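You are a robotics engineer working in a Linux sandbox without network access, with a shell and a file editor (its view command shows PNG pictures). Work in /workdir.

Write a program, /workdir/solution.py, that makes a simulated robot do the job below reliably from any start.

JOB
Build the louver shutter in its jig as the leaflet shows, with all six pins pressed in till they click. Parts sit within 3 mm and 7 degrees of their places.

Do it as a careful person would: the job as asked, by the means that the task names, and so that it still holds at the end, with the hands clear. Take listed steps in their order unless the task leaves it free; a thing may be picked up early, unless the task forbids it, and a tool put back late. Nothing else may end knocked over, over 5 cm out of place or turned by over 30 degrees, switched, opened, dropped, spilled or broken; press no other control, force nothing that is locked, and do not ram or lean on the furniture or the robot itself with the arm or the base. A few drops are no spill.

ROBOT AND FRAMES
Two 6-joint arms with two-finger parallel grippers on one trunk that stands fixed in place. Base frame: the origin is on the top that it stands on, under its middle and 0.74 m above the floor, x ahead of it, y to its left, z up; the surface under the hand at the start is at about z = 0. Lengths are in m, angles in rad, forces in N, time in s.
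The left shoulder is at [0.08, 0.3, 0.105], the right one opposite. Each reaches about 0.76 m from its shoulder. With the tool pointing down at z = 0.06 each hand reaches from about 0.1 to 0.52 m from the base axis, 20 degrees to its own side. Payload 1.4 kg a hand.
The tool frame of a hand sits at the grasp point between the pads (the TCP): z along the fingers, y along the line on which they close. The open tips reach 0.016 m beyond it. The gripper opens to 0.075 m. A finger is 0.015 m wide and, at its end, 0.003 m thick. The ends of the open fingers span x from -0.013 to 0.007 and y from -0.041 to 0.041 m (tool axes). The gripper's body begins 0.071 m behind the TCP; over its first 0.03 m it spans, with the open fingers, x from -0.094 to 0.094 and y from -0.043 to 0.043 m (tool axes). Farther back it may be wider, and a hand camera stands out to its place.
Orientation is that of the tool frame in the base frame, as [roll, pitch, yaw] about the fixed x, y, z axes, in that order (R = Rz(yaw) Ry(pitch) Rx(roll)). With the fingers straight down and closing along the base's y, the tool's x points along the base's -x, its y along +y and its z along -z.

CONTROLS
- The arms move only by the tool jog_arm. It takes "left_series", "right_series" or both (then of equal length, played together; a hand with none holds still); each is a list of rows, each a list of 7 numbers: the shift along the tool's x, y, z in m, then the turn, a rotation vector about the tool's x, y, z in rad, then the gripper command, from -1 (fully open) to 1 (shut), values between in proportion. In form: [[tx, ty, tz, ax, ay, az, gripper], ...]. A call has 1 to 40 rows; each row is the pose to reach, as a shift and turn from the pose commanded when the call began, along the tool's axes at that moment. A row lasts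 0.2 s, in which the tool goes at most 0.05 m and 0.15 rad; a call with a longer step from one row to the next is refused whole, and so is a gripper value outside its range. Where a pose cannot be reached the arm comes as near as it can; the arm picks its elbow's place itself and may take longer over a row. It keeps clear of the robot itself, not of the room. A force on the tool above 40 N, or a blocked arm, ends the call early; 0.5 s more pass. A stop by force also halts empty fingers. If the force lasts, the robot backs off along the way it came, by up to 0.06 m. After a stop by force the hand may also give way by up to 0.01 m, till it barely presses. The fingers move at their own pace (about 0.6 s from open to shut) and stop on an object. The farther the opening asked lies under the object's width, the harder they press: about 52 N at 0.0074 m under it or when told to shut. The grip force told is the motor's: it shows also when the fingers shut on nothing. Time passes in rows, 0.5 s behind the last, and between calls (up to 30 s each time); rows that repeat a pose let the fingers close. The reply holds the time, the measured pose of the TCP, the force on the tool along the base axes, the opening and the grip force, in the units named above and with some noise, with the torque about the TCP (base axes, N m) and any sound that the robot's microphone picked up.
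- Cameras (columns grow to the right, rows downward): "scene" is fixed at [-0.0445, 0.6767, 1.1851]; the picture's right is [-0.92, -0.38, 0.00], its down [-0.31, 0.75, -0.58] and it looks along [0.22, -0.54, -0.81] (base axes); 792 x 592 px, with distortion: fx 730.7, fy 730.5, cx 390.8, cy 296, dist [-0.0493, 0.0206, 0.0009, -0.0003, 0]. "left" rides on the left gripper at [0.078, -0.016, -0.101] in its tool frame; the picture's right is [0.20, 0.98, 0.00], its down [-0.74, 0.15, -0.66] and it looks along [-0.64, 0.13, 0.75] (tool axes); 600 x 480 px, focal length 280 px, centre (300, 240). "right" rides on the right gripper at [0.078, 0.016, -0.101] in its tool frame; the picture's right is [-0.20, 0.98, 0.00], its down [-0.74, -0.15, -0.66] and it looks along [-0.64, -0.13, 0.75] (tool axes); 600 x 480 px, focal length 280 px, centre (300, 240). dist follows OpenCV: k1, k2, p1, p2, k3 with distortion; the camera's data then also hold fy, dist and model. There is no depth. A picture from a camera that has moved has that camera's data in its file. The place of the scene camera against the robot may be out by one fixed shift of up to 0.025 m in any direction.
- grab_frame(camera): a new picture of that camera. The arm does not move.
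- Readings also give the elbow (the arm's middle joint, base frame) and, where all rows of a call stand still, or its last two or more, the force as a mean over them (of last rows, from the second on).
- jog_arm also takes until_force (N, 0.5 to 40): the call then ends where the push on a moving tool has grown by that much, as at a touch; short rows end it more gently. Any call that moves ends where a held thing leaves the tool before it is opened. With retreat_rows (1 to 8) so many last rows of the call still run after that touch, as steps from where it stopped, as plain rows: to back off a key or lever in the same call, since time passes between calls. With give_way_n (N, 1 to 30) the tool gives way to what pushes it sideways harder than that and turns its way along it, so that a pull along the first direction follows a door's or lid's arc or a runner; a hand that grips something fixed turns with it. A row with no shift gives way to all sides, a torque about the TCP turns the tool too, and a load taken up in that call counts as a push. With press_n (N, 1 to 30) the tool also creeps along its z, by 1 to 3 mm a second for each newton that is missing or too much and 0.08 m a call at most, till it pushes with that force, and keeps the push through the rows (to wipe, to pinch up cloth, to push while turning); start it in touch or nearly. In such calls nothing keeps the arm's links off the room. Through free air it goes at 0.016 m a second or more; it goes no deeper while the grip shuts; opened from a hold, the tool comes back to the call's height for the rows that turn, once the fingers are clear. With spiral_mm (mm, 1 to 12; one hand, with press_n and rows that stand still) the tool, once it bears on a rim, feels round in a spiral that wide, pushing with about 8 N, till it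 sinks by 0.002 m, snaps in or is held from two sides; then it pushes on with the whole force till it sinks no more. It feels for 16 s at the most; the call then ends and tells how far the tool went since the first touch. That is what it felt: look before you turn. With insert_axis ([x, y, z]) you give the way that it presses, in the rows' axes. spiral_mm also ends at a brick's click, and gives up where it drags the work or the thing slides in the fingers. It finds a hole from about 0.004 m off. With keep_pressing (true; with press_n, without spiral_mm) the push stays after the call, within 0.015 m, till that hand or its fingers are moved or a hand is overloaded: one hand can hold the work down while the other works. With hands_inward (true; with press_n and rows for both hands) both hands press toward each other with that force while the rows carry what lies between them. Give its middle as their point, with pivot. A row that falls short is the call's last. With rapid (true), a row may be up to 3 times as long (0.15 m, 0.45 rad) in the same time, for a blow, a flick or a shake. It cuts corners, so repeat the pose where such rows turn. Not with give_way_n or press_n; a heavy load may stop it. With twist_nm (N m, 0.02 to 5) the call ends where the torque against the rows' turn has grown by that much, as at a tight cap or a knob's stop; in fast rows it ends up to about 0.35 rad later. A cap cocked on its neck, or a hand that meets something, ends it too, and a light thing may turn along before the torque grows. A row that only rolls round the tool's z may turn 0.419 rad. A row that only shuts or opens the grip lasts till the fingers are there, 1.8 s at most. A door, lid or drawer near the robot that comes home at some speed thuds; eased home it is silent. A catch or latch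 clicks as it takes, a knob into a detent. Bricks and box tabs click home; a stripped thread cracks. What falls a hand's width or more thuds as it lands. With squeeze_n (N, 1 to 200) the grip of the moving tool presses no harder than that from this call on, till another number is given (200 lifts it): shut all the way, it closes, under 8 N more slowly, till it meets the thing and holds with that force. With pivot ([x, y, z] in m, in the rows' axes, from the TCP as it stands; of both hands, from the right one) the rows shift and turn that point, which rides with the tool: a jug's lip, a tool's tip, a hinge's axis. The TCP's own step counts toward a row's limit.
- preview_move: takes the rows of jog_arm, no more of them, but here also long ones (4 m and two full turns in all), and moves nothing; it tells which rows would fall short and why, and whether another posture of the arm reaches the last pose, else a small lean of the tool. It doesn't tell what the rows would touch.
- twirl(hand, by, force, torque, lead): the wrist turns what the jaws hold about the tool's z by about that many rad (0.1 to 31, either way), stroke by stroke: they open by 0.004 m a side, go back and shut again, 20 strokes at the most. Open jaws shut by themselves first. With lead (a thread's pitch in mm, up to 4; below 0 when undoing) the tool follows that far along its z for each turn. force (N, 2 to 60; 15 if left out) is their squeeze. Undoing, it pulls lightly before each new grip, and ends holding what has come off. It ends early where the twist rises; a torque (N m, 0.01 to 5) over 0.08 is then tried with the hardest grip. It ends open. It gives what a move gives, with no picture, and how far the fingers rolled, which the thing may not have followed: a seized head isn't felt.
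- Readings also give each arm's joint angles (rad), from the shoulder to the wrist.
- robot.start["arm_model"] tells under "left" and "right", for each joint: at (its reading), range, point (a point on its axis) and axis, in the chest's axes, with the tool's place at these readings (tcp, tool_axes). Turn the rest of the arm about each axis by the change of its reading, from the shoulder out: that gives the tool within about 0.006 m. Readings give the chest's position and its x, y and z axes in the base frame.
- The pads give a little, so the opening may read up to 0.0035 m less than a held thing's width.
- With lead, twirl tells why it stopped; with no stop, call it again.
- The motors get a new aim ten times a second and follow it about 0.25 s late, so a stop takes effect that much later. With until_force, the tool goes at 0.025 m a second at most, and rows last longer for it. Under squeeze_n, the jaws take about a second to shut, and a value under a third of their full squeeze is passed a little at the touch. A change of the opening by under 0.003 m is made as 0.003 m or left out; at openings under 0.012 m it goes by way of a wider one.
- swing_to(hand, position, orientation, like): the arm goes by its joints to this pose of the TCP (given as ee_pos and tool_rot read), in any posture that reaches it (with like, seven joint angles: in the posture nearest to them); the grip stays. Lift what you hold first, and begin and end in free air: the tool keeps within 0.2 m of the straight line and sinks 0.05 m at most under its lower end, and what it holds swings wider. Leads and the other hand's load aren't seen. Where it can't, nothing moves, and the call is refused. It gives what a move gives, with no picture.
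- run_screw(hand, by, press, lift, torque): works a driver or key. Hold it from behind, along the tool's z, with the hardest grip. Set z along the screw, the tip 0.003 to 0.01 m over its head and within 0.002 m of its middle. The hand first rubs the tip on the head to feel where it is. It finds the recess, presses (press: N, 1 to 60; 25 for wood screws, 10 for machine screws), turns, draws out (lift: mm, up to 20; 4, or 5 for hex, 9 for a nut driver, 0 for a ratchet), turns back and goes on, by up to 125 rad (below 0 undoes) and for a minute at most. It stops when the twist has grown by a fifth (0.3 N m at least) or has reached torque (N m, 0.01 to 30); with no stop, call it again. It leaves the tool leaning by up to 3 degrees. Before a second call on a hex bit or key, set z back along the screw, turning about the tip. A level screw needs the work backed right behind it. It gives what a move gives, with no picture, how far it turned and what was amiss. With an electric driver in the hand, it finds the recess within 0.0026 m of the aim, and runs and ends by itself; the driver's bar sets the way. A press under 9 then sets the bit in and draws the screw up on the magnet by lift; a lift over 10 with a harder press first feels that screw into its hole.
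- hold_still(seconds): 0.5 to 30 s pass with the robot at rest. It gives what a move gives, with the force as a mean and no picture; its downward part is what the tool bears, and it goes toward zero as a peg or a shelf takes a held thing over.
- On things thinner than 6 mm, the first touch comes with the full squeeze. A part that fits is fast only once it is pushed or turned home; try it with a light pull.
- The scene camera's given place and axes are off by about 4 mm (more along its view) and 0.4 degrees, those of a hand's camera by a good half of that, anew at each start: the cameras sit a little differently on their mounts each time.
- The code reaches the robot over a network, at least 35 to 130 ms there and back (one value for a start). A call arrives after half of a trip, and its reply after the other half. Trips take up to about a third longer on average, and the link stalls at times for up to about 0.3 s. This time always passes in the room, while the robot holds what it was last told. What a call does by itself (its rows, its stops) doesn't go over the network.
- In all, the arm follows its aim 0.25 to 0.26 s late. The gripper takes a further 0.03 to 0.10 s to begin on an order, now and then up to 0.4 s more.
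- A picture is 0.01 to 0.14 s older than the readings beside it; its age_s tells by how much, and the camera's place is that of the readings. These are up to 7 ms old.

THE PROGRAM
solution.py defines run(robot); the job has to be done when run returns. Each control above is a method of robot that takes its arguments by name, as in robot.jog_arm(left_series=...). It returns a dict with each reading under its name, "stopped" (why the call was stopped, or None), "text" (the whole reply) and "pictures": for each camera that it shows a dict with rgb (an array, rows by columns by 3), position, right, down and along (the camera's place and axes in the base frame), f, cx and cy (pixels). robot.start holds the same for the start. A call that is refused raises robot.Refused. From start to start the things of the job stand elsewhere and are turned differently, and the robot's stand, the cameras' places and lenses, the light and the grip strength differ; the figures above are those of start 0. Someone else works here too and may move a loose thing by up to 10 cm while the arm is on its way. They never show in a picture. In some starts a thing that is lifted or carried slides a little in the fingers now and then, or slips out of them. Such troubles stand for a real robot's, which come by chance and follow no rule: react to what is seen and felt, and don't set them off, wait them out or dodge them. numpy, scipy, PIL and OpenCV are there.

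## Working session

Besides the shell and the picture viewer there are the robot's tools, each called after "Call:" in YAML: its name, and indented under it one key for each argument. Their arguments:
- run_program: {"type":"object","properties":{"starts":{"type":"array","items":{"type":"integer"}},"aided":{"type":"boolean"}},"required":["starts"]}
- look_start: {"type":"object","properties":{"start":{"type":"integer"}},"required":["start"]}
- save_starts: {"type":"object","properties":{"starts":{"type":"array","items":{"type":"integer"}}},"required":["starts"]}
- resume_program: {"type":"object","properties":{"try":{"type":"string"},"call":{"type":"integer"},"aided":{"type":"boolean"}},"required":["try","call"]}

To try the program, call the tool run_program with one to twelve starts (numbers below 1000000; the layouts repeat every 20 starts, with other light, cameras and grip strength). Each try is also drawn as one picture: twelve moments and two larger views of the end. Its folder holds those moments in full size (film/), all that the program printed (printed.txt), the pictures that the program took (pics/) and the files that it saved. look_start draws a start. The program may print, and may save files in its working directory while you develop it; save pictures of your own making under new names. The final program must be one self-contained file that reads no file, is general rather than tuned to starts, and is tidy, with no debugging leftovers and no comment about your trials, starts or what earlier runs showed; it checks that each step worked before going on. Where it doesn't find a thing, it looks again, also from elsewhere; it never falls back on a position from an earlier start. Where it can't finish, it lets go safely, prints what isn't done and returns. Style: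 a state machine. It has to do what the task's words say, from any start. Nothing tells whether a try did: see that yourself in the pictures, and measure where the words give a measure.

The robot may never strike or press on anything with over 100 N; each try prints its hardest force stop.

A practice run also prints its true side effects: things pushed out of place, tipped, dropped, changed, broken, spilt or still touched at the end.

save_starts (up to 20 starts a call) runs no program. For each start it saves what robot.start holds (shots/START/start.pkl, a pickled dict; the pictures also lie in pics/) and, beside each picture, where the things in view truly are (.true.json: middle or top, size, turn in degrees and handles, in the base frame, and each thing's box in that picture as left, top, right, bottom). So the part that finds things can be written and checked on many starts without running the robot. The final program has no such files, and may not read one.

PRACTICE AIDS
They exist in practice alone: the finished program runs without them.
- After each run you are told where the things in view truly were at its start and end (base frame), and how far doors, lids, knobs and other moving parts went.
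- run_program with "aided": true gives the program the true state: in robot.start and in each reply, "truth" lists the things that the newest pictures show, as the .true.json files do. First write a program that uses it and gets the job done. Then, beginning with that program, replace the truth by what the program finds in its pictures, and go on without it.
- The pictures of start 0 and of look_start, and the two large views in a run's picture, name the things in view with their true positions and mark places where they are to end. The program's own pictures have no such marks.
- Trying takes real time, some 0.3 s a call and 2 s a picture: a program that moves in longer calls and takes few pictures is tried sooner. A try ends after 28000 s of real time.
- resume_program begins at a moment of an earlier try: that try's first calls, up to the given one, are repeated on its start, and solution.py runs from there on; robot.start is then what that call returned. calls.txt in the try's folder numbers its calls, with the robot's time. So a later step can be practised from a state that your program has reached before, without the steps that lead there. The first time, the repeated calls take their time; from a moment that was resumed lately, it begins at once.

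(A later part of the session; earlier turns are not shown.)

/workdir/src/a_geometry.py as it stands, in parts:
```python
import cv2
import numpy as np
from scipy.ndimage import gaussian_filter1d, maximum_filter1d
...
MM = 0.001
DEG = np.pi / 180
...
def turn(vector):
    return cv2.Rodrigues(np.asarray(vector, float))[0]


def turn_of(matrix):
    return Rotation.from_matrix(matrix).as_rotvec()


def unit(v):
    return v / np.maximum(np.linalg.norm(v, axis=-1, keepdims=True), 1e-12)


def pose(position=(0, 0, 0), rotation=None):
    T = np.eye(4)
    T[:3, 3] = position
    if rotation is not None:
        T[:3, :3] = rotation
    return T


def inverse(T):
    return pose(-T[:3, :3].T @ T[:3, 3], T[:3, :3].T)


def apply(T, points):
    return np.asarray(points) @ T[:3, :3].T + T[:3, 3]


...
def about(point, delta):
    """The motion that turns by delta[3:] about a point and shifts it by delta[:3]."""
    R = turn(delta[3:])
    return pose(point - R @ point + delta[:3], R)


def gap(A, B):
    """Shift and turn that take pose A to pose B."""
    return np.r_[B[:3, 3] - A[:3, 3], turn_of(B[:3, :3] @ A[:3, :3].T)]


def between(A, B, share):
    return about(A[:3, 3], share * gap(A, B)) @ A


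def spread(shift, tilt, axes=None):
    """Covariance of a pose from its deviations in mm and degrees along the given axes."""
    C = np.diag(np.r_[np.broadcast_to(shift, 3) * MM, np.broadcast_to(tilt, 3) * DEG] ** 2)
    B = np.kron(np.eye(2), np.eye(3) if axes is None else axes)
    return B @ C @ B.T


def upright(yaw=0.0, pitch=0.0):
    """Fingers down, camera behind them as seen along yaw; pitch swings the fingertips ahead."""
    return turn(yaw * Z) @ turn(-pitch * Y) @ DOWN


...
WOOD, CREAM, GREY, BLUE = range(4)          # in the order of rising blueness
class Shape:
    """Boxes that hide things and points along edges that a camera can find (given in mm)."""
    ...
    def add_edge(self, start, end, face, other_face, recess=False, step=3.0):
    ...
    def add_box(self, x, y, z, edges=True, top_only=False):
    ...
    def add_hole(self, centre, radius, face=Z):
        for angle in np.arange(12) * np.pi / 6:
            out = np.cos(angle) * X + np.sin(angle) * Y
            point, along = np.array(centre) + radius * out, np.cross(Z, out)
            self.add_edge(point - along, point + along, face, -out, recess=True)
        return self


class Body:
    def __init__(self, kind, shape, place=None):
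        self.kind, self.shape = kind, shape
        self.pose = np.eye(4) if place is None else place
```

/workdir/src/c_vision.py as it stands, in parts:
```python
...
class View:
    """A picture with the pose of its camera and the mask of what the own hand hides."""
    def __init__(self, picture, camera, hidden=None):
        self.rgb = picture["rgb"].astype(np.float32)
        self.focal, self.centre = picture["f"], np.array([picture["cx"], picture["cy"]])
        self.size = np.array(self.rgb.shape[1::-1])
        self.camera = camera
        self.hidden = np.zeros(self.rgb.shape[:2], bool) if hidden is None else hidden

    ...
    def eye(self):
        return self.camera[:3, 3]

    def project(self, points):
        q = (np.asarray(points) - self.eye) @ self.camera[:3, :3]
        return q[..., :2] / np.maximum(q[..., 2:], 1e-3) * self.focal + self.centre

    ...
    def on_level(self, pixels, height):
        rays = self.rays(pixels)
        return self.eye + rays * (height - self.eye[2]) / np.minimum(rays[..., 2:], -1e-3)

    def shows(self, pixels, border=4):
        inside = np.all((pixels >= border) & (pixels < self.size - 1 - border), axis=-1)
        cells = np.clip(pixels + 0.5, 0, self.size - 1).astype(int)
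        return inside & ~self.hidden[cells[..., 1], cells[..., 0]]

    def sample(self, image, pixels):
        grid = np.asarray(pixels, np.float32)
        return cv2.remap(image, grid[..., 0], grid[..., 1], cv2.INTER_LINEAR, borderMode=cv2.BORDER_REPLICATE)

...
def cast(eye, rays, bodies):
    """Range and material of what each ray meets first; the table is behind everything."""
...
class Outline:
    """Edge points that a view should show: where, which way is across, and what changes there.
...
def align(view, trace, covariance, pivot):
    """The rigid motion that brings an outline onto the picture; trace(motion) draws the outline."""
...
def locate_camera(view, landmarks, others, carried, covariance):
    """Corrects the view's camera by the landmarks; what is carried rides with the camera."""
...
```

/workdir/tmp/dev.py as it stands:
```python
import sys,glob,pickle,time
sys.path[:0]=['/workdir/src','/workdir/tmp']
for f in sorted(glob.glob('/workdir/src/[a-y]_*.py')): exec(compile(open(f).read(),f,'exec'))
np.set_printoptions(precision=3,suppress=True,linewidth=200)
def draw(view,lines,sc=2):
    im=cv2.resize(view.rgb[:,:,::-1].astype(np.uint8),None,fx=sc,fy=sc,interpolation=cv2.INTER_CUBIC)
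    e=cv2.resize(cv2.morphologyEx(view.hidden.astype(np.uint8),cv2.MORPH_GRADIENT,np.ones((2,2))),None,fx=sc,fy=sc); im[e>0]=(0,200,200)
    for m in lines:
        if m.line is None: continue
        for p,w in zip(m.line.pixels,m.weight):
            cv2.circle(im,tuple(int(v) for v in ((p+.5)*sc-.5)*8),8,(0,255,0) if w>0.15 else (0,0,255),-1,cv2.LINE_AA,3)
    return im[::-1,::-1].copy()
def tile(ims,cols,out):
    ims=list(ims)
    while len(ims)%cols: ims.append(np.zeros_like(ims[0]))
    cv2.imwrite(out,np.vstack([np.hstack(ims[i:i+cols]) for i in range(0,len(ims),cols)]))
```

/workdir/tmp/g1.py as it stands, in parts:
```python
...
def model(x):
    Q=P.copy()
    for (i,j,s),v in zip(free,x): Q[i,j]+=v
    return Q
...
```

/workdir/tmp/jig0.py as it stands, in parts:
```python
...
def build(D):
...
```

View /workdir/tmp/a.png

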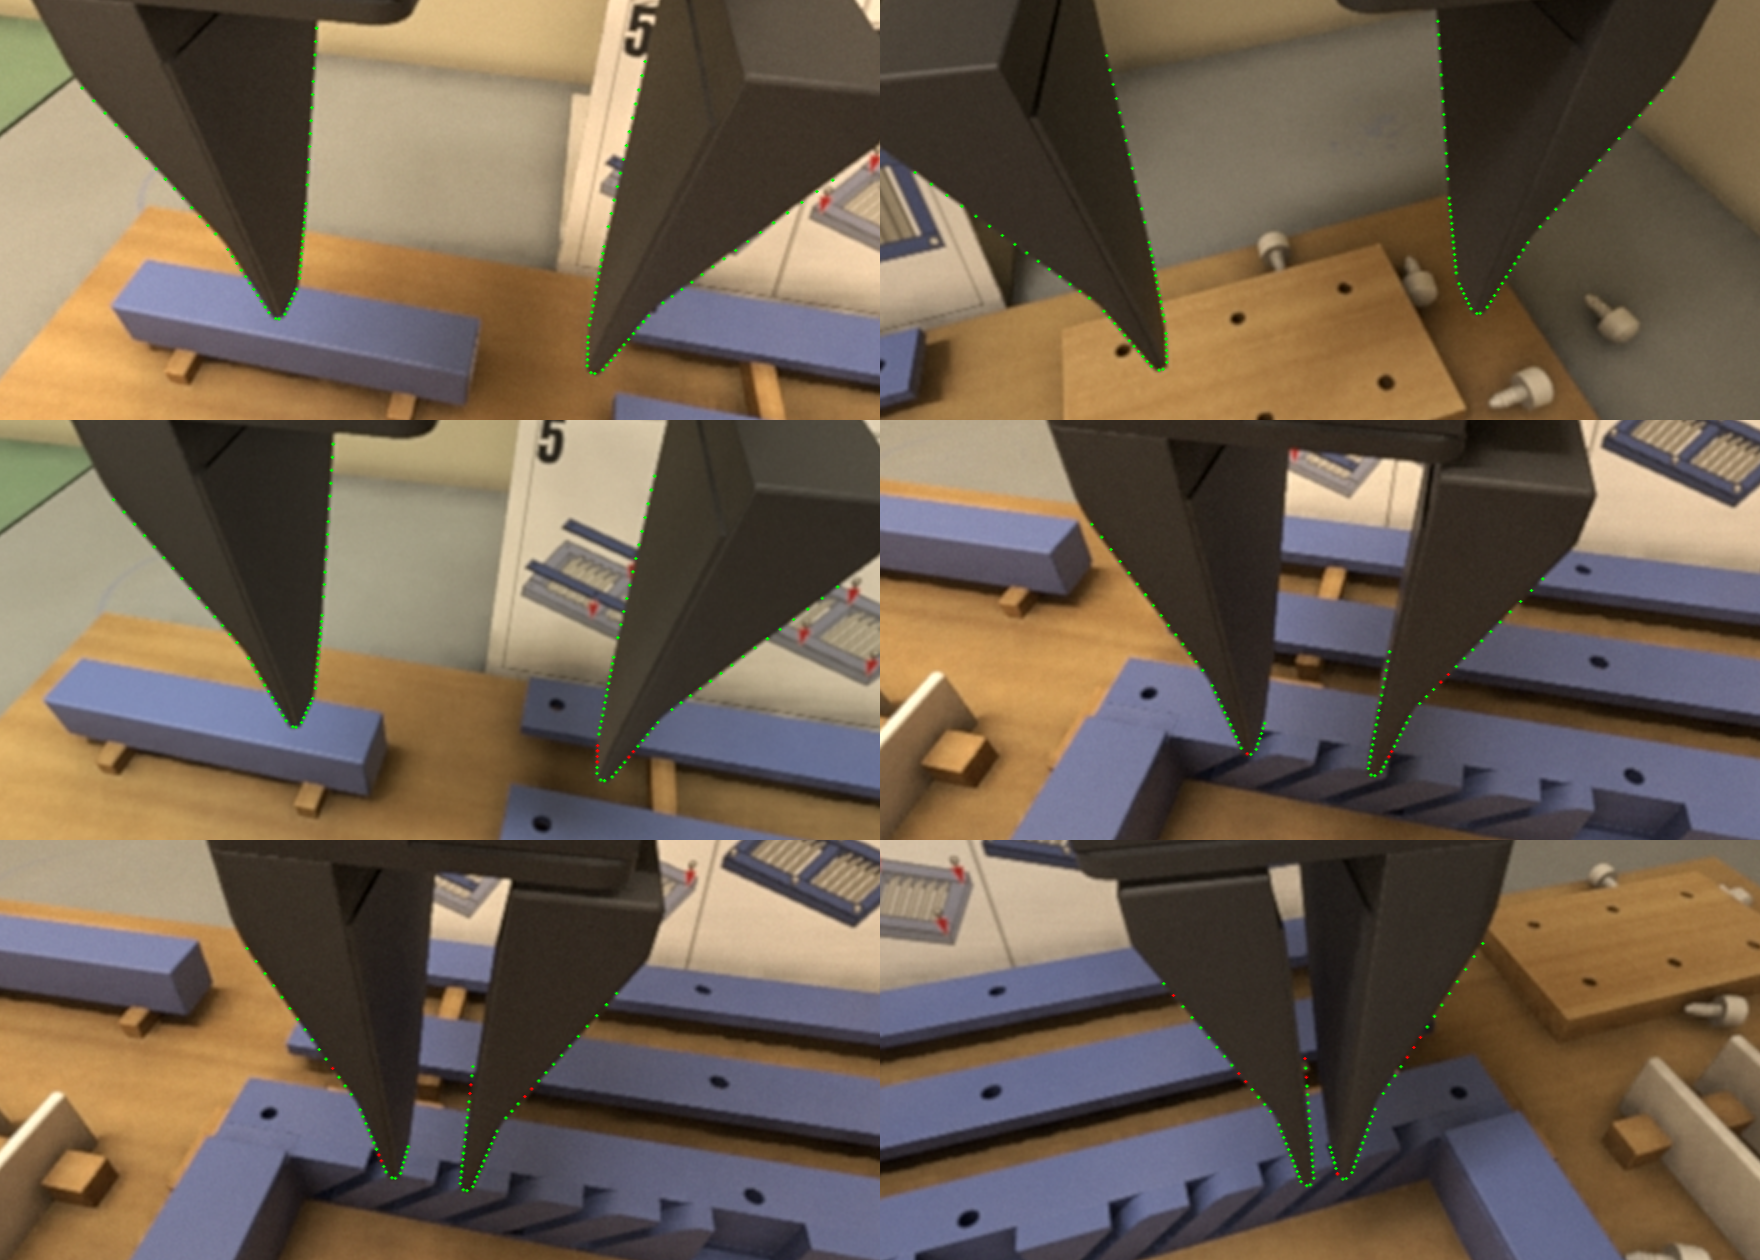

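```bash
cd /workdir; cat > src/b_model.py <<'E'


# ---------------------------------------------------------------- the kit
# The world frame is the jig's: its origin lies on the table under the middle of the shutter,
# x points away from the robot and y to its left.

BOARD_TOP, FRAME_TOP, BLOCK_TOP = 12.0, 40.7, 27.7                  # mm
STRIP_TOP = FRAME_TOP + 6.8
BLOCK_MIDDLE = (161.8, -320.0)
LIPS = [first - 24.49 * k for first in (128.54, -41.92) for k in range(5)]      # left bay, right bay
SIDES = (-1, 1)


def jig_shape():
    shape = Shape(WOOD).add_box((-117.5, 240.8), (-449, 449), (0, BOARD_TOP), top_only=True)
    x, y = BLOCK_MIDDLE

    def add_block(across, along, top):
        shape.add_box(across, along, (BOARD_TOP, top), top_only=True)

    add_block((x - 45, x + 45), (y - 75, y + 75), BLOCK_TOP)
    for s in SIDES:
        for k in (-1, 0, 1):
            shape.add_hole((x + 25 * s, y + 50 * k, BLOCK_TOP), 3.2)
        add_block((x - 25, x + 25), (320 + 45.1 * s, 320 + 54.9 * s), 21.5)
        add_block((126.8, 232), (115 * s, 125 * s), 23.4)
        for t in SIDES:
            add_block((47.1 * t, 62.9 * t), (230 * s, 430 * s), 24.3)
            add_block((101.4 * t, 114.9 * t), (110 * s, 160 * s), 25.4)
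            add_block((55 * t, 94.7 * t), (186.3 * s, 200.9 * s), 25.4)
    return shape


def frame_shape():
    shape = Shape(BLUE)
    inner, back, outer, bay, end, pocket = 67.9, 76.9, 100.1, 155.1, 184.9, 14.26
    low, top, end_top = BOARD_TOP, FRAME_TOP, 44.4
    for s in SIDES:
        shape.add_box((s * inner, s * outer), (-end, end), (low, top), edges=False)
        shape.add_box((-inner, inner), (s * bay, s * end), (low, end_top), edges=False)
        shape.add_edge((s * outer, -end, top), (s * outer, end, top), Z, s * X)
        shape.add_edge((s * outer, -end, low), (s * outer, end, low), -Z, s * X)
        shape.add_edge((s * inner, -bay, low), (s * inner, bay, low), -Z, -s * X)
        shape.add_edge((s * back, -pocket, top), (s * back, pocket, top), Z, -s * X, recess=True)
        for k in (-1, 0, 1):
            shape.add_hole((84 * s, 170 * k, top), 2.96)
        for t in SIDES:
            y = s * (end if t > 0 else bay)
            shape.add_edge((s * inner, t * end, top), (s * outer, t * end, top), Z, t * Y)
            shape.add_edge((s * inner, t * pocket, top), (s * back, t * pocket, top), Z, -t * Y, recess=True)
            shape.add_edge((s * outer, t * end, low), (s * outer, t * end, top), s * X, t * Y)
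            shape.add_edge((-inner, y, end_top), (inner, y, end_top), Z, s * t * Y)
            shape.add_edge((-inner, y, low), (inner, y, low), -Z, s * t * Y)
        for k, lip in enumerate(LIPS):
            shape.add_edge((s * inner, lip, top), (s * back, lip, top), Z, -Y, recess=True, step=2.5)
            shape.add_edge((s * back, lip, top), (s * back, lip - 7, top), Z, -s * X, recess=True)
            shape.add_edge((s * inner, lip + 1, top), (s * inner, lip + (10 if k % 5 else 25), top), Z, -s * X, step=2.5)
    return shape


def plank(material, length, width, height):
    return Shape(material).add_box((-length / 2, length / 2), (-width / 2, width / 2), (-height / 2, height / 2))


def strip_shape():
    shape = plank(BLUE, 370, 32, 6.6)
    for k in (-1, 0, 1):
        for face in (Z, -Z):
            shape.add_hole(170 * k * X + 3.3 * face, 3.5, face)
    return shape


def place(x, y, z, rotation=None):
    return pose(np.array([x, y, z]) * MM, rotation)


# Every long part has its length along its own x; the fingers close along its y.
SLAT, RAIL, STRIP = plank(CREAM, 151.8, 4.9, 30), plank(BLUE, 151.8, 27.7, 25), strip_shape()
LEAFLET = Shape(CREAM).add_box((236, 330), (-215, 215), (0, 300), edges=False)
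LENGTHWISE = turn(90 * DEG * Z)


# ---------------------------------------------------------------- the hand (tool frame, mm)

TIP = 15.5 * MM                             # how far the fingers reach beyond the tool point
FULL_OPENING = 75 * MM
FINGER_FRONT = 7.0
FINGER_LEVELS = np.array([                  # z, x of the back edge, thickness
    (15.5, -5, 2.8), (-2.2, -19.7, 5.8), (-12, -28.6, 7.5), (-35.6, -53, 17.3),
    (-45.6, -84, 21.5), (-50, -94, 23.3), (-71, -94, 27)])
FINGER_OUTLINE = np.array([                 # as the hand's camera sees it; y counts from the pad
    (7.11, 23.27, -50), (7.08, 7.51, -12.06), (7, 2.73, 15.04), (7, 0, 14.79),
    (-4.49, 0, 14.91), (-19.68, 0.27, -2.2), (-50.13, 2.44, -35.6)])
HAND_BOXES = (((-94, 20), (-45, 45), (-101, -71)), ((-80, 0), (-35, 35), (-200, -101)), ((20, 98), (-30, 30), (-124, -96)))


def finger_slice(z, side, opening, step=None):
    """Points round a finger at one level: its corners, or a point every step mm."""
    back, thickness = (np.interp(-z, -FINGER_LEVELS[:, 0], FINGER_LEVELS[:, k]) for k in (1, 2))
    count = 2 if step is None else int((FINGER_FRONT - back) / step) + 2
    return [(x, side * (opening / MM / 2 + y), z) for x in np.linspace(back, FINGER_FRONT, count) for y in (0, thickness)]


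@lru_cache(maxsize=None)
def hand_points(opening_mm):
    levels = (15.5, 12, 8, 4, 0, -5, -12, -20, -28, -35.6, -45.6, -50, -60)
    points = [p for side in SIDES for z in levels for p in finger_slice(z, side, opening_mm * MM, 4 + (15.5 - z) / 6)]
    points += [p for box in HAND_BOXES for p in product(*(np.linspace(*span, n) for span, n in zip(box, (5, 4, 2))))]
    return np.array(points) * MM


def hand_mask(view, opening):
    """The pixels that the hand covers in a view given in its tool frame."""
    mask = np.zeros(view.rgb.shape[:2], np.uint8)
    hulls = [finger_slice(a, side, opening) + finger_slice(b, side, opening)
             for side in SIDES for a, b in zip(FINGER_LEVELS[:, 0], FINGER_LEVELS[1:, 0])]
    hulls += [list(product((-94, 20), (-47, 47), (-101, -68))), list(product((-94, 12), (-60, 60), (-110, -76))),
              list(product((-94, 12), (0, 50), (-71, -62))), list(product((-94, 12), (-50, 0), (-71, -62)))]
    for hull in hulls:
        cv2.fillConvexPoly(mask, cv2.convexHull(np.rint(view.project(np.array(hull) * MM)).astype(np.int32)), 1)
    return cv2.dilate(mask, np.ones((5, 5))) > 0


def clearance(points, bodies):
    """Distance from each point to the nearest of the bodies or the table."""
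    flat = points.reshape(-1, 3)
    nearest = flat[:, 2].copy()
    for body in bodies:
        local = ((flat - body.pose[:3, 3]) @ body.pose[:3, :3]).T
        bounds = local.min(1), local.max(1)
        for low, high in body.shape.boxes:
            if np.max(np.maximum(low - bounds[1], bounds[0] - high)) < 0.04:
                outside = np.maximum(low[:, None] - local, local - high[:, None])
                distance = np.sqrt(np.sum(np.maximum(outside, 0) ** 2, 0)) + np.minimum(outside.max(0), 0)
                nearest = np.minimum(nearest, distance)
    return np.minimum(nearest, 0.04).reshape(points.shape[:-1])
E
python - <<'E'
s=open('/workdir/src/a_geometry.py').read()
s=s.replace("import cv2\n","from functools import lru_cache\nfrom itertools import product\n\nimport cv2\n",1)
open('/workdir/src/a_geometry.py','w').write(s)
E
cat >> src/c_vision.py <<'E'


def locate_mount(picture, nominal, opening):
    """Pose of a hand's camera in the tool frame, from the outline of the open fingers."""
    view = View(picture, nominal)
    rows = []
    for side in SIDES:
        corners = FINGER_OUTLINE * (1, side, 1) + side * opening / MM / 2 * Y
        core = np.array([0, side * (opening / MM / 2 + 3), -20])
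        for a, b in zip(corners, corners[1:]):
            count = max(int(np.linalg.norm(b - a) / 2), 2)
            rows += [(p * MM, unit(b - a), unit(core - p)) for p in np.linspace(a, b, count + 2)[1:-1]]
    points, directions, inward = np.array(rows).transpose(1, 0, 2)

    def trace(motion):
        line = Outline(view, apply(motion, points), directions, inward)
        line.brighter[:] = 1
        return line

    match = align(view, trace, spread(2.5, 0.2), view.eye)
    return inverse(match.motion) @ nominal, match


def blueness(rgb):
    return np.log((rgb[..., 2] + 8) / (rgb[..., 0] + 8))


def jig_guesses(view, bodies, count=4):
    """The likeliest poses of the jig in the view's frame, by the pattern of its colours from above."""
    cell, half, level = 8 * MM, 100, 25 * MM
    grid = (np.indices((2 * half, 2 * half)).reshape(2, -1).T - half) * cell
    material = cast(30 * Z, unit(np.c_[grid, np.full(len(grid), -30.0)]), bodies)[1]
    plan = np.array([-0.8, -0.1, 0, 0.7], np.float32)[material].reshape(2 * half, -1)
    plan = cv2.GaussianBlur(plan, None, 1.2)
    pixels = np.array(list(product(range(8, view.size[0], 14), range(8, view.size[1], 14))), float)
    ground = view.on_level(pixels, level)[:, :2]
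    near = view.shows(pixels) & (np.linalg.norm(ground - view.eye[:2], axis=1) < 0.3)
    seen = blueness(view.sample(cv2.blur(view.rgb, (5, 5)), pixels[None, near])[0])
    seen, ground = unit(seen - seen.mean()), ground[near]
    origins = np.array(list(product(np.arange(0.18, 0.4, 0.01), np.arange(-0.25, 0.25, 0.01))))
    guesses = []
    for yaw in np.arange(-24, 25, 4) * DEG:
        cells = np.rint((ground - origins[:, None]) @ turn(yaw * Z)[:2, :2] / cell).astype(int) + half
        expected = plan[tuple(np.clip(cells, 0, 2 * half - 1).transpose(2, 0, 1))]
        scores = unit(expected - expected.mean(1, keepdims=True)) @ seen
        guesses += [(scores[k], pose((*origins[k], 0), turn(yaw * Z))) for k in np.argsort(-scores)[:40]]
    distinct = []
    for _, guess in sorted(guesses, key=lambda g: -g[0]):
        if all(np.linalg.norm(gap(guess, other) * (1, 1, 1, 0.2, 0.2, 0.2)) > 0.025 for other in distinct):
            distinct.append(guess)
    return distinct[:count]
E
cat > src/d_chain.py <<'E'


# ---------------------------------------------------------------- kinematics

def turns(axis, angles):
    return Rotation.from_rotvec(np.asarray(angles)[..., None] * axis).as_matrix()


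def turned(axis, angles, vectors):
    return (turns(axis, angles) @ np.asarray(vectors)[..., None])[..., 0]


def angle_about(axis, u, v):
    return np.arctan2(np.cross(u, v) @ axis, np.sum(u * v, -1) - (u @ axis) * (v @ axis))


class Chain:
    """An arm of a yaw joint, three parallel pitch joints, a wrist yaw and a roll, in the base frame."""

    def __init__(self, model, chest):
        joints = [k for k, (low, high) in enumerate(model["range"]) if high > low]
        self.home, self.limits = np.array(model["at"])[joints], np.array(model["range"])[joints]
        self.points = apply(chest, np.array(model["point"])[joints])
        self.axes = unit(np.array(model["axis"])[joints] @ chest[:3, :3].T)
        self.tool = chest @ pose(model["tcp"], Rotation.from_matrix(np.transpose(model["tool_axes"])).as_matrix())
        self.wrist = self.points[5] + self.axes[5] * ((self.points[4] - self.points[5]) @ self.axes[5])

    def forward(self, q):
        """The tool's pose, and the points and axes of the joints."""
        T, points, axes = np.eye(4), [], []
        for point, axis, angle in zip(self.points, self.axes, q - self.home):
            points.append(apply(T, point))
            axes.append(T[:3, :3] @ axis)
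            T = T @ about(point, np.r_[0, 0, 0, angle * axis])
        return T @ self.tool, np.array(points), np.array(axes)

    def solve(self, T):
        """Joint angles for one pose or a stack of them, and how far they keep from their limits."""
        p, a, n = self.points, self.axes, self.axes[1]
        G = T @ inverse(self.tool)
        wrist = G[..., :3, :3] @ self.wrist + G[..., :3, 3] - p[0]
        yaw = angle_about(a[0], self.wrist - p[0], wrist)
        wrist, R = turned(a[0], -yaw, wrist) + p[0], turns(a[0], -yaw) @ G[..., :3, :3]
        pitch = angle_about(n, np.cross(n, a[5]), np.cross(n, R @ a[5]))
        span = wrist + turned(n, pitch, p[3] - self.wrist) - p[1]
        upper, fore = p[2] - p[1], p[3] - p[2]
        cosine = (np.sum(span ** 2, -1) - upper @ upper - fore @ fore) / (2 * np.linalg.norm(upper) * np.linalg.norm(fore))
        elbow = np.arccos(np.clip(cosine, -1, 1)) - angle_about(n, upper, fore)
        shoulder = angle_about(n, upper + turned(n, elbow, fore), span)
        R = turns(n, -pitch) @ R
        swivel = angle_about(a[4], a[5], R @ a[5])
        roll = angle_about(a[5], a[4], turned(a[4], -swivel, R @ a[4]))
        q = self.home + np.stack([yaw, shoulder, elbow, pitch - shoulder - elbow, swivel, roll], -1)
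        middle = self.limits.mean(1)
        q = (q - middle + np.pi) % (2 * np.pi) - np.pi + middle
        return q, np.minimum(self.margin(q), 4 * (0.985 - np.abs(cosine)))

    def margin(self, q):
        return np.minimum(q - self.limits[:, 0], self.limits[:, 1] - q).min(-1)
E
cat > tmp/g3.py <<'E'
from dev import *
st=pickle.load(open('../shots/2/start.pkl','rb'))
rng=np.random.default_rng(0)
for h in ('left','right'):
    c=Chain(st['arm_model'][h],pose(st['chest position']))
    Q=c.home+rng.normal(size=(300,6))*[.6,.3,.3,.4,.4,.8]; Q=Q[c.margin(Q)>0]
    T=np.array([c.forward(q)[0] for q in Q]); t=time.time(); q,m=c.solve(T); print(time.time()-t,np.percentile(np.abs(q-Q).max(1),[50,95,100]),c.solve(T[0]),Q[0])
def cam_in_tool(pic,r,h):
    T=pose(r[h+'_ee_pos'],Rotation.from_euler('xyz',r[h+'_tool_rot']).as_matrix())
    C=pose(pic['position'],Rotation.from_matrix(np.c_[pic['right'],pic['down'],pic['along']]).as_matrix())
    return T,inverse(T)@C
fixed=[Body('jig',jig_shape()),Body('frame',frame_shape())]
parts=[Body('slat',SLAT,place(0,s*(250+40*k),27.5)) for s in SIDES for k in range(5)]+[Body('rail',RAIL,place(161.8,320,34.8,LENGTHWISE))]+[Body('strip',STRIP,place(x,0,27.3,LENGTHWISE)) for x in (147,210.9)]
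ims=[]
for s in range(20):
    st=pickle.load(open(f'../shots/{s}/start.pkl','rb'))
    for h in ('left','right'):
        t=time.time(); pic=st['pictures'][h]; T,M=cam_in_tool(pic,st,h); M2,m=locate_mount(pic,M,0.075)
        v=View(pic,M2); v.hidden=hand_mask(v,0.075); v.camera=T@M2; out=[]
        for g in jig_guesses(v,fixed+parts):
            v.camera=inverse(g)@T@M2; mm=locate_camera(v,fixed+parts,[],[],spread(12,2.5)); out.append((mm.count,mm.share,mm,v.camera,g))
        b=max(out,key=lambda o:o[0]*o[1]); v.camera=b[3]
        print(s,h[0],gap(M,M2)[:3]*1e3,round(m.share,2),[(o[0],round(o[1],2)) for o in out],gap(T@M2,place(284,{0:-55,8:-55,12:-55,16:-55,17:-55,7:-5,6:95}.get(s,45),0)@b[3])*np.r_[[1e3]*3,[1/DEG]*3],round(time.time()-t,1))
        if s in(0,6,9): ims.append(draw(v,[b[2]],1))
tile(ims,3,'a.png')
E
cd tmp; python g3.py
```

```text
0.0008611679077148438 [0. 0. 0.] (array([0.081, 0.397, 1.442, 1.489, 1.349, 0.301]), np.float64(0.04658252859342027)) [0.081 0.397 1.442 1.489 1.349 0.301]
0.0006797313690185547 [0. 0. 0.] (array([0.15 , 0.15 , 1.735, 0.944, 1.358, 1.134]), np.float64(0.5921942121548465)) [0.15  0.15  1.735 0.944 1.358 1.134]
0 l [ 3.781 -1.405  0.126] 1.0 [(640, 0.95), (642, 0.95), (642, 0.95), (643, 0.95)] [ 5.248  0.118  3.49   0.898  2.68  -1.629] 1.3
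0 r [ 2.81  -1.837 -0.278] 0.93 [(607, 0.89), (608, 0.89), (610, 0.9), (611, 0.9)] [ 4.918  3.669  1.347  1.095  1.572 -0.061] 1.2
1 l [ 0.665 -1.302  2.725] 0.99 [(798, 0.91), (799, 0.92), (799, 0.92), (491, 0.61)] [-4.956 -0.414 -4.547  0.691 -3.08  -0.761] 1.3
1 r [-0.383  0.217  1.744] 0.97 [(624, 0.94), (629, 0.94), (624, 0.94), (628, 0.94)] [ 0.018  4.777 -1.898 -0.889 -1.002 -2.16 ] 1.1
2 l [-0.022 -1.108  0.548] 0.99 [(809, 0.91), (809, 0.91), (808, 0.91), (807, 0.91)] [-1.602 -0.521 -1.642 -0.018 -1.418 -0.072] 1.3
2 r [-0.072  0.282  0.927] 0.97 [(700, 0.96), (700, 0.96), (700, 0.96), (698, 0.96)] [ 5.391  7.425  2.721  2.094  1.005 -6.3  ] 1.2
3 l [0.232 1.617 3.272] 0.98 [(808, 0.92), (802, 0.92), (801, 0.92), (801, 0.91)] [-1.803 -4.993 -2.861  0.664 -2.079  2.122] 1.4
3 r [-2.031  0.227 -2.145] 0.96 [(664, 0.95), (663, 0.95), (667, 0.95), (664, 0.95)] [ 0.073 -0.249 -0.008  1.372 -0.524 -1.097] 1.2
4 l [1.848 1.298 1.239] 0.99 [(851, 0.92), (851, 0.92), (851, 0.92), (850, 0.92)] [ 2.089 -1.326  1.859  0.307  0.925  0.154] 1.3
4 r [ 0.307  2.641 -1.58 ] 0.96 [(696, 0.95), (698, 0.95), (700, 0.95), (696, 0.95)] [-2.157 -6.588 -1.722 -0.194 -1.097  4.812] 1.2
5 l [1.479 0.14  1.191] 0.99 [(864, 0.92), (862, 0.92), (860, 0.92), (865, 0.92)] [ 2.415  3.886  2.583 -0.799  1.325 -2.162] 1.3
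5 r [ 3.138  0.002 -3.632] 0.98 [(657, 0.95), (657, 0.95), (657, 0.95), (592, 0.83)] [-1.621  5.599 -2.98  -0.887 -1.828 -2.542] 1.2
6 l [ 4.883  1.063 -0.191] 0.95 [(944, 0.93), (942, 0.93), (598, 0.62), (942, 0.93)] [-0.648 -5.429 -1.423  1.493 -1.112  1.398] 1.4
6 r [ 3.035  0.625 -3.581] 0.99 [(500, 0.92), (501, 0.92), (502, 0.92), (502, 0.93)] [ 4.946  0.444  2.901  0.763  1.984 -1.127] 1.1
7 l [-2.372 -0.07   1.71 ] 0.99 [(704, 0.93), (703, 0.93), (703, 0.93), (69, 0.09)] [-4.793  5.165 -3.834 -2.335 -3.389 -1.178] 1.3
7 r [ 4.025 -0.226 -1.809] 0.94 [(878, 0.95), (884, 0.96), (880, 0.95), (451, 0.47)] [ 8.838  1.193  6.467 -1.508  5.062  2.086] 1.2
8 l [-0.724  0.228  2.267] 1.0 [(573, 0.94), (572, 0.94), (575, 0.94), (572, 0.94)] [-1.577 -1.706 -1.532  0.125 -1.399  0.266] 1.2
8 r [ 1.194 -0.2    1.93 ] 0.97 [(895, 0.93), (895, 0.93), (895, 0.93), (895, 0.93)] [-1.24  -1.408 -1.114  0.59  -1.195  0.29 ] 1.3
9 l [-1.096 -1.052  1.538] 0.99 [(793, 0.92), (793, 0.92), (794, 0.92), (793, 0.91)] [-3.511  1.272 -2.469 -0.551 -2.135 -1.15 ] 1.3
9 r [ 0.21  -0.082 -1.735] 0.99 [(670, 0.95), (672, 0.95), (672, 0.95), (271, 0.4)] [ 0.741 -2.248  0.366 -0.944  0.51   2.953] 1.1
10 l [1.149 0.538 0.732] 0.98 [(835, 0.9), (835, 0.9), (833, 0.9), (834, 0.89)] [ 7.557 -3.924  5.393 -1.276  3.277  3.953] 1.3
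10 r [ 2.894  0.158 -2.89 ] 0.98 [(724, 0.95), (723, 0.95), (725, 0.95), (724, 0.95)] [ 3.298 -1.833  2.203  3.358  0.922 -1.977] 1.2
11 l [ 3.493 -1.797 -1.964] 0.99 [(847, 0.93), (847, 0.93), (846, 0.93), (845, 0.93)] [-3.246 -1.991 -3.641 -1.3   -2.881  2.238] 1.5
11 r [-0.969  1.25  -2.517] 0.99 [(634, 0.95), (634, 0.95), (634, 0.95), (633, 0.95)] [-0.506  3.007 -2.451 -1.89  -1.144  0.56 ] 1.2
12 l [ 0.617 -3.417 -0.337] 1.0 [(612, 0.95), (612, 0.95), (611, 0.95), (609, 0.94)] [-2.71   2.738 -1.975 -1.042 -1.725 -1.577] 1.3
12 r [-1.592 -1.232  1.394] 0.99 [(900, 0.93), (904, 0.93), (903, 0.93), (227, 0.36)] [ 6.02   2.783  2.788 -2.653  3.032  0.854] 1.4
13 l [ 4.813 -0.178 -1.331] 0.99 [(863, 0.92), (864, 0.92), (865, 0.92), (862, 0.92)] [-0.69  -8.821 -2.838  0.603 -1.942  4.768] 1.5
13 r [ 1.804 -1.445 -3.997] 0.95 [(687, 0.96), (686, 0.95), (686, 0.95), (693, 0.96)] [ 3.778  1.84   1.674  0.065  1.41  -1.32 ] 1.2
14 l [ 0.683 -0.201  1.211] 1.0 [(843, 0.91), (842, 0.91), (842, 0.91), (842, 0.91)] [ 3.124 -5.969  1.019  2.376  1.173  0.802] 1.3
14 r [-0.017 -1.736 -0.666] 0.99 [(669, 0.95), (669, 0.95), (669, 0.95), (144, 0.34)] [-0.142 -4.629 -0.648  0.68  -0.481  2.617] 1.2
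15 l [-0.77  -3.17   1.555] 0.99 [(833, 0.91), (835, 0.91), (834, 0.91), (834, 0.91)] [ 3.791  1.574  3.557 -0.166  2.329 -1.871] 1.3
15 r [-2.411  1.574 -1.114] 0.98 [(675, 0.96), (675, 0.96), (675, 0.96), (674, 0.96)] [ 3.637 -0.919  1.657  0.265  1.394  0.222] 1.1
16 l [ 3.498 -0.746 -0.162] 1.0 [(594, 0.94), (594, 0.94), (594, 0.94), (592, 0.94)] [-0.862 -1.429 -1.046  1.986 -0.787 -1.681] 1.2
16 r [1.052 1.237 0.476] 0.94 [(578, 0.87), (580, 0.87), (585, 0.88), (580, 0.87)] [-1.942  0.335 -3.508 -0.728 -1.362 -2.129] 1.2
17 l [ 3.355 -2.985 -1.537] 1.0 [(649, 0.95), (650, 0.95), (649, 0.95), (650, 0.95)] [ 2.734 -1.484  1.742 -0.631  0.909  0.674] 1.2
17 r [ 0.508  1.527 -1.176] 0.99 [(904, 0.94), (904, 0.94), (902, 0.94), (226, 0.41)] [-1.455  6.037 -2.53  -0.565 -1.847 -2.985] 1.3
18 l [ 3.861  1.117 -1.594] 0.98 [(848, 0.91), (848, 0.91), (848, 0.91), (848, 0.91)] [ 4.116  2.888  3.42  -0.524  2.05  -2.372] 1.3
18 r [-2.232  0.814  1.547] 0.97 [(657, 0.94), (658, 0.94), (658, 0.94), (159, 0.38)] [ 0.483 -1.745  0.016  1.264 -0.227  0.128] 1.1
19 l [-1.734 -0.163  2.25 ] 1.0 [(823, 0.92), (823, 0.92), (826, 0.92), (485, 0.59)] [ 1.846 -0.123  1.154  1.497  1.057 -2.055] 1.3
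19 r [-1.302  0.509  0.087] 0.96 [(655, 0.96), (654, 0.95), (654, 0.95), (653, 0.95)] [-0.52   0.546 -1.153 -0.244 -0.865  0.146] 1.2
```

```bash
cd /workdir; cat >> src/d_chain.py <<'E'


class Calibration:
    """A Kalman filter for where an arm stands and how its joints truly lie against their readings.

    Each joint has a fixed offset, a sag under the hand's weight, backlash, and a rest that fades as it moves."""

    REST = np.array([1.5, 2, 2, 3, 3, 3]) * 1e-3

    def __init__(self, chain, stand, q):
        self.chain, self.stand, self.q = chain, stand, q
        self.slack = np.zeros(6)
        self.state = np.zeros(30)
        deviation = np.r_[0.012, 0.012, 0.001, 0.002, 0.002, 0.03, 0.01, 0.01, 0.01, 0.04, 0.04, 0.06,
                          0, 0.02, 0.02, 0.05, 0.05, 0.05, np.full(6, 0.003), self.REST]
        self.covariance = np.diag(deviation ** 2)

    def terms(self, q, slack, fading=1.0):
        tool, points, axes = self.chain.forward(q)
        lever = np.sum(axes * np.cross(apply(tool, (-0.04, 0, -0.11)) - points, -Z), 1)
        return np.hstack([np.eye(6), np.diag(lever), np.diag(slack), np.diag(np.broadcast_to(fading, 6))])

    def after(self, q):
        """Backlash and the share of the rest that would be left after a move to q."""
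        step = q - self.q
        return np.clip(self.slack + step / 0.003, -1, 1), np.exp(-np.abs(step) / 0.3 - np.linalg.norm(step) / 0.8)

    def follow(self, q):
        self.slack, fading = self.after(q)
        self.q = q
        scale = np.r_[np.ones(24), fading]
        self.state *= scale
        self.covariance *= np.outer(scale, scale)
        self.covariance[24:, 24:] += np.diag(self.REST ** 2 * (1 - fading ** 2))

    @property
    def base(self):
        return about(np.zeros(3), self.state[:6]) @ self.stand

    def errors(self, q):
        return self.terms(q, *self.after(q)) @ self.state[6:]

    def tool(self, q=None):
        q = self.q if q is None else q
        return self.base @ self.chain.forward(q + self.errors(q))[0]

    def readings_for(self, T):
        """The joint readings at which the tool truly has pose T."""
        true = self.chain.solve(inverse(self.base) @ T)[0]
        rough = true - self.errors(self.q)
        return true - self.errors(self.q + np.where(np.abs(rough - self.q) < 0.003, 0, rough - self.q))

    def margin(self, T):
        """How far from the joints' limits a pose, or each of a stack, would be reached."""
        true, margin = self.chain.solve(inverse(self.base) @ T)
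        return np.where(margin < self.chain.margin(true), margin, self.chain.margin(true - self.errors(self.q)))

    def slopes(self, pivot):
        _, points, axes = self.chain.forward(self.q + self.errors(self.q))
        points, axes = apply(self.base, points), axes @ self.base[:3, :3].T
        joints = np.c_[np.cross(axes, pivot - points), axes].T
        stand = np.block([[np.eye(3), np.cross(np.eye(3), pivot).T], [np.zeros((3, 3)), np.eye(3)]])
        return np.c_[stand, joints @ self.terms(self.q, self.slack)]

    def doubt(self, pivot):
        slopes = self.slopes(pivot)
        return slopes @ self.covariance @ slopes.T

    def learn(self, mount, camera, information):
        """Takes in the pose of the hand's camera as a picture gave it."""
        noise = np.linalg.inv(information + np.linalg.inv(spread(50, 20))) + spread(0.08, 0.03)
        prior = self.state.copy()
        for _ in range(3):
            believed = self.tool() @ mount
            slopes = self.slopes(believed[:3, 3])
            gain = self.covariance @ slopes.T @ np.linalg.inv(slopes @ self.covariance @ slopes.T + noise)
            self.state = prior + gain @ (gap(believed, camera) + slopes @ (self.state - prior))
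        self.covariance -= gain @ slopes @ self.covariance
        self.covariance = (self.covariance + self.covariance.T) / 2
E
cat > src/e_arm.py <<'E'


# ---------------------------------------------------------------- the arms

class Trouble(Exception):
    """A step did not work out; the state machine decides what to try next."""


def read_pose(reply, side):
    return pose(reply[side + "_ee_pos"], Rotation.from_euler("xyz", reply[side + "_tool_rot"]).as_matrix())


def camera_pose(picture):
    axes = np.c_[picture["right"], picture["down"], picture["along"]]
    return pose(picture["position"], Rotation.from_matrix(axes).as_matrix())


class Arm:
    """Moves one hand to true poses in the jig's frame, allowing for its joints' errors and friction."""

    PLAY = np.array([1.6, 4, 3.2, 4, 4, 6.4]) * 1e-3        # how far a joint trails its command

    def __init__(self, robot, side, scene):
        start = robot.start
        self.robot, self.side, self.scene = robot, side, scene
        self.chain = Chain(start["arm_model"][side], pose(start["chest position"], np.transpose(start["chest axes"])))
        self.aim = read_pose(start, side)                   # the pose last commanded
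        self.model = Calibration(self.chain, np.eye(4), self.chain.solve(self.aim)[0])
        self.mount = inverse(self.aim) @ camera_pose(start["pictures"][side])
        self.bias, self.lead = np.zeros(6), np.zeros(6)
        self.asked = self.opening = start[side + "_opening"]
        self.reply = start
        self.held, self.in_hand = None, np.eye(4)

    @property
    def tool(self):
        return self.model.tool()

    @property
    def others(self):
        return [body for body in self.scene if body is not self.held]

    def reaches(self, T, margin=0.02):
        return self.model.margin(T) > margin

    def take_reading(self, reply):
        self.reply, self.opening = reply, reply[self.side + "_opening"]
        self.model.follow(self.chain.solve(read_pose(reply, self.side))[0])
        self.carry()

    def carry(self):
        if self.held is not None:
            self.held.pose = self.tool @ self.in_hand

    def hold(self, body):
        self.held, self.in_hand = body, inverse(self.tool) @ body.pose

    def jog(self, aims, **options):
        """Sends commanded poses as rows, with more rows in between where a step is too long."""
        grip = float(np.clip(1 - 2 * self.asked / FULL_OPENING, -1, 1))
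        steps = []
        for before, aim in zip([self.aim] + aims, aims):
            size = gap(before, aim)
            count = int(max(np.linalg.norm(size[:3]) / 0.045, np.linalg.norm(size[3:]) / 0.14)) + 1
            steps += [between(before, aim, (k + 1) / count) for k in range(count)]
        for first in range(0, len(steps), 40):
            moves = [inverse(self.aim) @ aim for aim in steps[first:first + 40]]
            rows = [[*map(float, move[:3, 3]), *map(float, turn_of(move[:3, :3])), grip] for move in moves]
            reply = self.robot.jog_arm(**{self.side + "_series": rows}, **options)
            self.aim = self.aim @ moves[-1]
            self.take_reading(reply)
            if reply["stopped"]:
                self.aim = self.chain.forward(self.model.q + self.bias + self.PLAY * self.lead)[0]
                return False
        return True

    def follow(self, path, free=True, **options):
        """Takes the joints' readings along a path; in free air the lag that is left is remembered."""
        last, aims = self.model.q, []
        for q in path:
            self.lead = np.clip(self.lead + (q - last) / 0.0004, -1, 1)
            aims.append(self.chain.forward(q + self.bias + self.PLAY * self.lead)[0])
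            last = q
        whole = self.jog(aims, **options)
        if free and whole:
            self.bias += np.clip(last - self.model.q, -0.02, 0.02)
        return whole

    def slide(self, *goals, step=0.008, free=True, **options):
        """Moves in straight lines through the goals, by about step a row."""
        path, before = [], self.tool
        for goal in goals:
            size = gap(before, goal)
            count = int(max(np.linalg.norm(size[:3]), 0.15 * np.linalg.norm(size[3:])) / step) + 1
            poses = [between(before, goal, (k + 1) / count) for k in range(count)]
            if not np.all(self.reaches(np.array(poses), -0.02)):
                raise Trouble("a straight move is out of reach")
            path += [self.model.readings_for(T) for T in poses]
            before = goal
        return self.follow(path, free, **options)

    def settle(self, goal, tolerance=0.3 * MM):
        """Creeps up on a pose in free air until the readings say that it is reached."""
        for _ in range(4):
            miss = gap(self.tool, goal)
            if np.linalg.norm(miss[:3]) + 0.06 * np.linalg.norm(miss[3:]) < tolerance:
                return
            self.slide(goal)

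    def outer_points(self):
        points = hand_points(round(max(self.opening, self.asked) / MM))
        if self.held is not None:
            points = np.concatenate([points, apply(self.in_hand, self.held.shape.edges[::3, 0])])
        return points

    def travel(self, goal):
        """Goes by the joints to a pose in free air, raising the shoulder on the way as far as needed."""
        if not self.reaches(goal, 0):
            raise Trouble("a pose is out of reach")
        start, end = self.model.q, self.model.readings_for(goal)
        size = gap(self.tool, goal)
        count = int(max(np.linalg.norm(size[:3]) / 0.025, np.abs(end - start).max() / 0.1)) + 3
        share = (1 - np.cos(np.linspace(0, np.pi, count + 1))) / 2
        points, offset = self.outer_points(), self.model.errors(start)
        for lift in np.arange(0, 0.6, 0.04):
            path = start + np.outer(share, end - start)
            path[:, 1] -= lift * np.minimum(1.6 * np.sin(np.linspace(0, np.pi, count + 1)), 1)
            poses = [self.model.base @ self.chain.forward(q + offset)[0] for q in path]
            room = clearance(np.array([apply(T, points) for T in poses]), self.others).min(1)
            away = [np.linalg.norm([T[:3, 3] - other[:3, 3] for T in poses], axis=1) for other in (poses[0], poses[-1])]
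            if np.all(room > np.minimum(np.minimum(room[0] + 0.2 * away[0], room[-1] + 0.2 * away[1]), 0.025) - 0.002):
                if not self.follow(path[1:]):
                    raise Trouble("the arm was stopped on its way")
                return
        raise Trouble("no free way")

    def open_to(self, opening, **options):
        self.asked = opening
        self.jog([self.aim] * 3, **options)

    def view_of(self, picture):
        view = View(picture, self.mount)
        view.hidden = hand_mask(view, self.opening)
        view.camera = self.tool @ self.mount
        return view

    def snap(self):
        return self.view_of(self.robot.grab_frame(camera=self.side)["pictures"][self.side])

    def orient(self, view, widen=1.0):
        """Corrects the arm's calibration by the jig as the view shows it; tells whether it did."""
        landmarks = [body for body in self.others if body.fixed]
        loose = [body for body in self.others if not body.fixed]
        doubt = widen * (2 * self.model.doubt(view.eye) + spread(0.5, 0.15))
        match = locate_camera(view, landmarks, loose, [] if self.held is None else [self.held], doubt)
        good = match.count >= 30 and match.share > 0.55
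        if good:
            self.model.learn(self.mount, view.camera, match.information)
            self.carry()
        view.camera = self.tool @ self.mount
        return good

    def look(self):
        view = self.snap()
        view.oriented = self.orient(view) or self.orient(view, 10)
        return view

    def find_jig(self, picture):
        """Calibrates the camera on the fingers and finds the jig without knowing where it stands."""
        mount, match = locate_mount(picture, self.mount, self.opening)
        if match.share < 0.75:
            return False
        self.mount = mount
        view = self.view_of(picture)
        camera = view.camera = self.chain.forward(self.model.q)[0] @ mount
        shown = [body for body in self.scene if len(body.shape.edges)]
        tried = []
        for guess in jig_guesses(view, shown):
            view.camera = inverse(guess) @ camera
            match = locate_camera(view, shown, [], [], spread(12, 2.5))
            tried.append((match.count * match.share, match, view.camera, guess))
        _, match, camera, guess = max(tried, key=lambda t: t[0])
        if match.count < 200 or match.share < 0.7:
            return False
        self.model = Calibration(self.chain, inverse(guess), self.model.q)
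        self.model.learn(mount, camera, match.information)
        return True
E
python - <<'E'
p='/workdir/src/a_geometry.py'; s=open(p).read()
s=s.replace('''    def __init__(self, kind, shape, place=None):
        self.kind, self.shape = kind, shape
''','''    """A shape somewhere; a fixed one serves as a landmark."""

    def __init__(self, kind, shape, place=None, fixed=False):
        self.kind, self.shape, self.fixed = kind, shape, fixed
''')
open(p,'w').write(s)
p='/workdir/src/c_vision.py'; s=open(p).read()
s=s.replace("        self.camera = camera\n        self.hidden","        self.camera, self.oriented = camera, False\n        self.hidden")
open(p,'w').write(s)
E
cat >> src/b_model.py <<'E'


def kit():
    """The jig with the frame in it, and the long parts where the jig has their holders."""
    return ([Body("jig", jig_shape(), fixed=True), Body("frame", frame_shape(), fixed=True), Body("leaflet", LEAFLET),
             Body("rail", RAIL, place(161.8, 320, 34.6, LENGTHWISE))]
            + [Body("slat", SLAT, place(0, s * (250 + 40 * k), 27.4)) for s in SIDES for k in range(5)]
            + [Body("strip", STRIP, place(x, 0, 27.2, LENGTHWISE)) for x in (147, 210.9)])
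E
mkdir -p dev; cat > dev/rec.py <<'E'


# ---- development recorder
import pickle, time
LOG = []
class Rec:
    def __init__(self, robot):
        self.r, self.start, self.n = robot, robot.start, 0
    def __getattr__(self, name):
        if name == 'Refused': return self.r.Refused
        def call(**kw):
            self.n += 1
            out = getattr(self.r, name)(**kw)
            if name != 'grab_frame':
                LOG.append(('call', self.n, name, kw, {k: v for k, v in out.items() if k != 'pictures'}))
                if out.get('stopped'): print('  stopped', self.n, out['stopped'])
            else:
                LOG.append(('pic', self.n, kw['camera'], out.get('truth')))
            return out
        return call
np.set_printoptions(precision=2, suppress=True, linewidth=200)
def md(g): return np.asarray(g) * np.r_[[1e3] * 3, [1 / DEG] * 3]
E
cat > dev/explore1.py <<'E'

def run(robot):
    robot = Rec(robot); scene = kit(); arms = {h: Arm(robot, h, scene) for h in ('left', 'right')}
    rng = np.random.default_rng(0)
    data = []
    try:
        for h, a in arms.items(): print(h, a.find_jig(robot.start['pictures'][h]), md(gap(np.eye(4), a.model.base)))
        def shot(a, tag):
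            v = a.snap(); pred = v.camera.copy()
            m = locate_camera(v, [b for b in scene if len(b.shape.edges)], [], [], 2 * a.model.doubt(v.eye) + spread(1, 0.3))
            data.append(dict(h=a.side, tag=tag, q=a.model.q, slack=a.model.slack, cam=v.camera, info=m.information, count=m.count, share=m.share, pred=pred, mount=a.mount, n=robot.n, stand=a.model.stand))
            if m.share > 0.55: a.model.learn(a.mount, v.camera, m.information)
        for h, a in arms.items():
            s = 1 if h == 'left' else -1
            home = a.tool; done = 0
            while done < 26:
                R = turn(X * rng.uniform(-0.2, 0.8) * -s) @ upright(rng.uniform(-1.4, 1.4), rng.uniform(-0.4, 0.6))
                T = pose([rng.uniform(-0.06, 0.14), s * rng.uniform(-0.12, 0.33), rng.uniform(0.075, 0.11)], R)
                if not a.reaches(T, 0.08) or clearance(apply(T, a.outer_points()), scene).min() < 0.025: continue
                a.travel(T); shot(a, 'far'); done += 1
                if done % 4 == 0:
                    for k in range(3):
                        G = about(T[:3, 3], rng.normal(size=6) * np.r_[[0.002] * 3, [0.01] * 3]) @ T
                        n = robot.n; a.settle(G); print(h, robot.n - n, md(gap(a.tool, G))); shot(a, 'near')
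            if h == 'right':
                a.travel(pose([0.03, -0.08, 0.075], upright(0, 0.6))); shot(a, 'slots')
                a.travel(pose([0.0, -0.08, 0.068], upright(0, 0.45))); shot(a, 'slots')
            a.travel(pose([-0.04, s * 0.42, 0.14], upright(s * 0.5)))
    finally:
        pickle.dump((LOG, data, robot.start['arm_model']), open('log.pkl', 'wb'))
E
cat > build.sh <<'E'
#!/bin/bash
# build.sh [dev files...] : concatenates the modules (and dev files) into solution.py
cd /workdir; cat src/[a-y]_*.py "$@" > solution.py; python -c "import ast;ast.parse(open('solution.py').read())" && wc -l solution.py
E
chmod +x build.sh; ./build.sh dev/rec.py dev/explore1.py
cat > tmp/fake.py <<'E'
# kinematic stand-in for the robot, to catch programming errors before a real try
import sys,pickle,numpy as np
ns={}; exec(compile(open('/workdir/solution.py').read(),'solution.py','exec'),ns); globals().update({k:v for k,v in ns.items() if not k.startswith('__')})
class Fake:
    class Refused(Exception): pass
    def __init__(s,n):
        s.start=pickle.load(open(f'/workdir/shots/{n}/start.pkl','rb')); s.r=dict(s.start)
    def jog_arm(s,**kw):
        for h in ('left','right'):
            if h+'_series' in kw:
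                row=kw[h+'_series'][-1]; T=read_pose(s.r,h)@pose(row[:3],turn(row[3:6]))
                s.r=dict(s.r); s.r[h+'_ee_pos']=T[:3,3]; s.r[h+'_tool_rot']=Rotation.from_matrix(T[:3,:3]).as_euler('xyz'); s.r[h+'_opening']=0.0375*(1-row[6])
        return s.r
    def grab_frame(s,camera):
        p=dict(s.start['pictures'][camera]); p['rgb']=p['rgb']*0+100; return {'pictures':{camera:p}}
ns['run'](Fake(int(sys.argv[1])))
E
cd tmp; time python fake.py 2 | tail -8
```

```text
927 solution.py
right True [-270.87  -39.99    0.02    0.01    0.     -1.52]
left 4 [-3.14  0.67 -0.16  0.47  0.41  0.56]
left 4 [-1.44 -0.78  0.37 -0.03  0.01  0.54]
left 4 [-3.43  1.67 -0.23  0.5   0.31 -0.05]
left 4 [ 1.57 -0.69  1.73 -0.3  -0.03  0.92]
left 4 [ 1.66 -0.37  1.9   0.13 -0.59  0.64]
left 4 [ 1.97 -0.34  1.47 -0.45 -0.4   0.29]
left 4 [ 7.32  2.39  1.62 -0.09 -0.16  0.48]Traceback (most recent call last):
  File "/workdir/tmp/fake.py", line 16, in <module>
    ns['run'](Fake(int(sys.argv[1])))
    ~~~~~~~~~^^^^^^^^^^^^^^^^^^^^^^^^
  File "solution.py", line 921, in run
    n = robot.n; a.settle(G); print(h, robot.n - n, md(gap(a.tool, G))); shot(a, 'near')
                 ~~~~~~~~^^^
  File "solution.py", line 796, in settle
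    self.slide(goal)
    ~~~~~~~~~~^^^^^^
  File "solution.py", line 788, in slide
    return self.follow(path, free, **options)
           ~~~~~~~~~~~^^^^^^^^^^^^^^^^^^^^^^^
  File "solution.py", line 772, in follow
    whole = self.jog(aims, **options)
  File "solution.py", line 756, in jog
    rows = [[*map(float, move[:3, 3]), *map(float, turn_of(move[:3, :3])), grip] for move in moves]
                                                   ~~~~~~~^^^^^^^^^^^^^^
  File "solution.py", line 22, in turn_of
    return Rotation.from_matrix(matrix).as_rotvec()
           ~~~~~~~~~~~~~~~~~~~~^^^^^^^^
  File "scipy/spatial/transform/_rotation.pyx", line 1143, in scipy.spatial.transform._rotation.Rotation.from_matrix
ValueError: Non-positive determinant (left-handed or null coordinate frame) in rotation matrix 0: [[ 0.  0. -0.]
 [ 0.  0. -0.]
 [-0. -0.  0.]].

real	0m4.972s
user	0m9.136s
sys	0m0.080s
```

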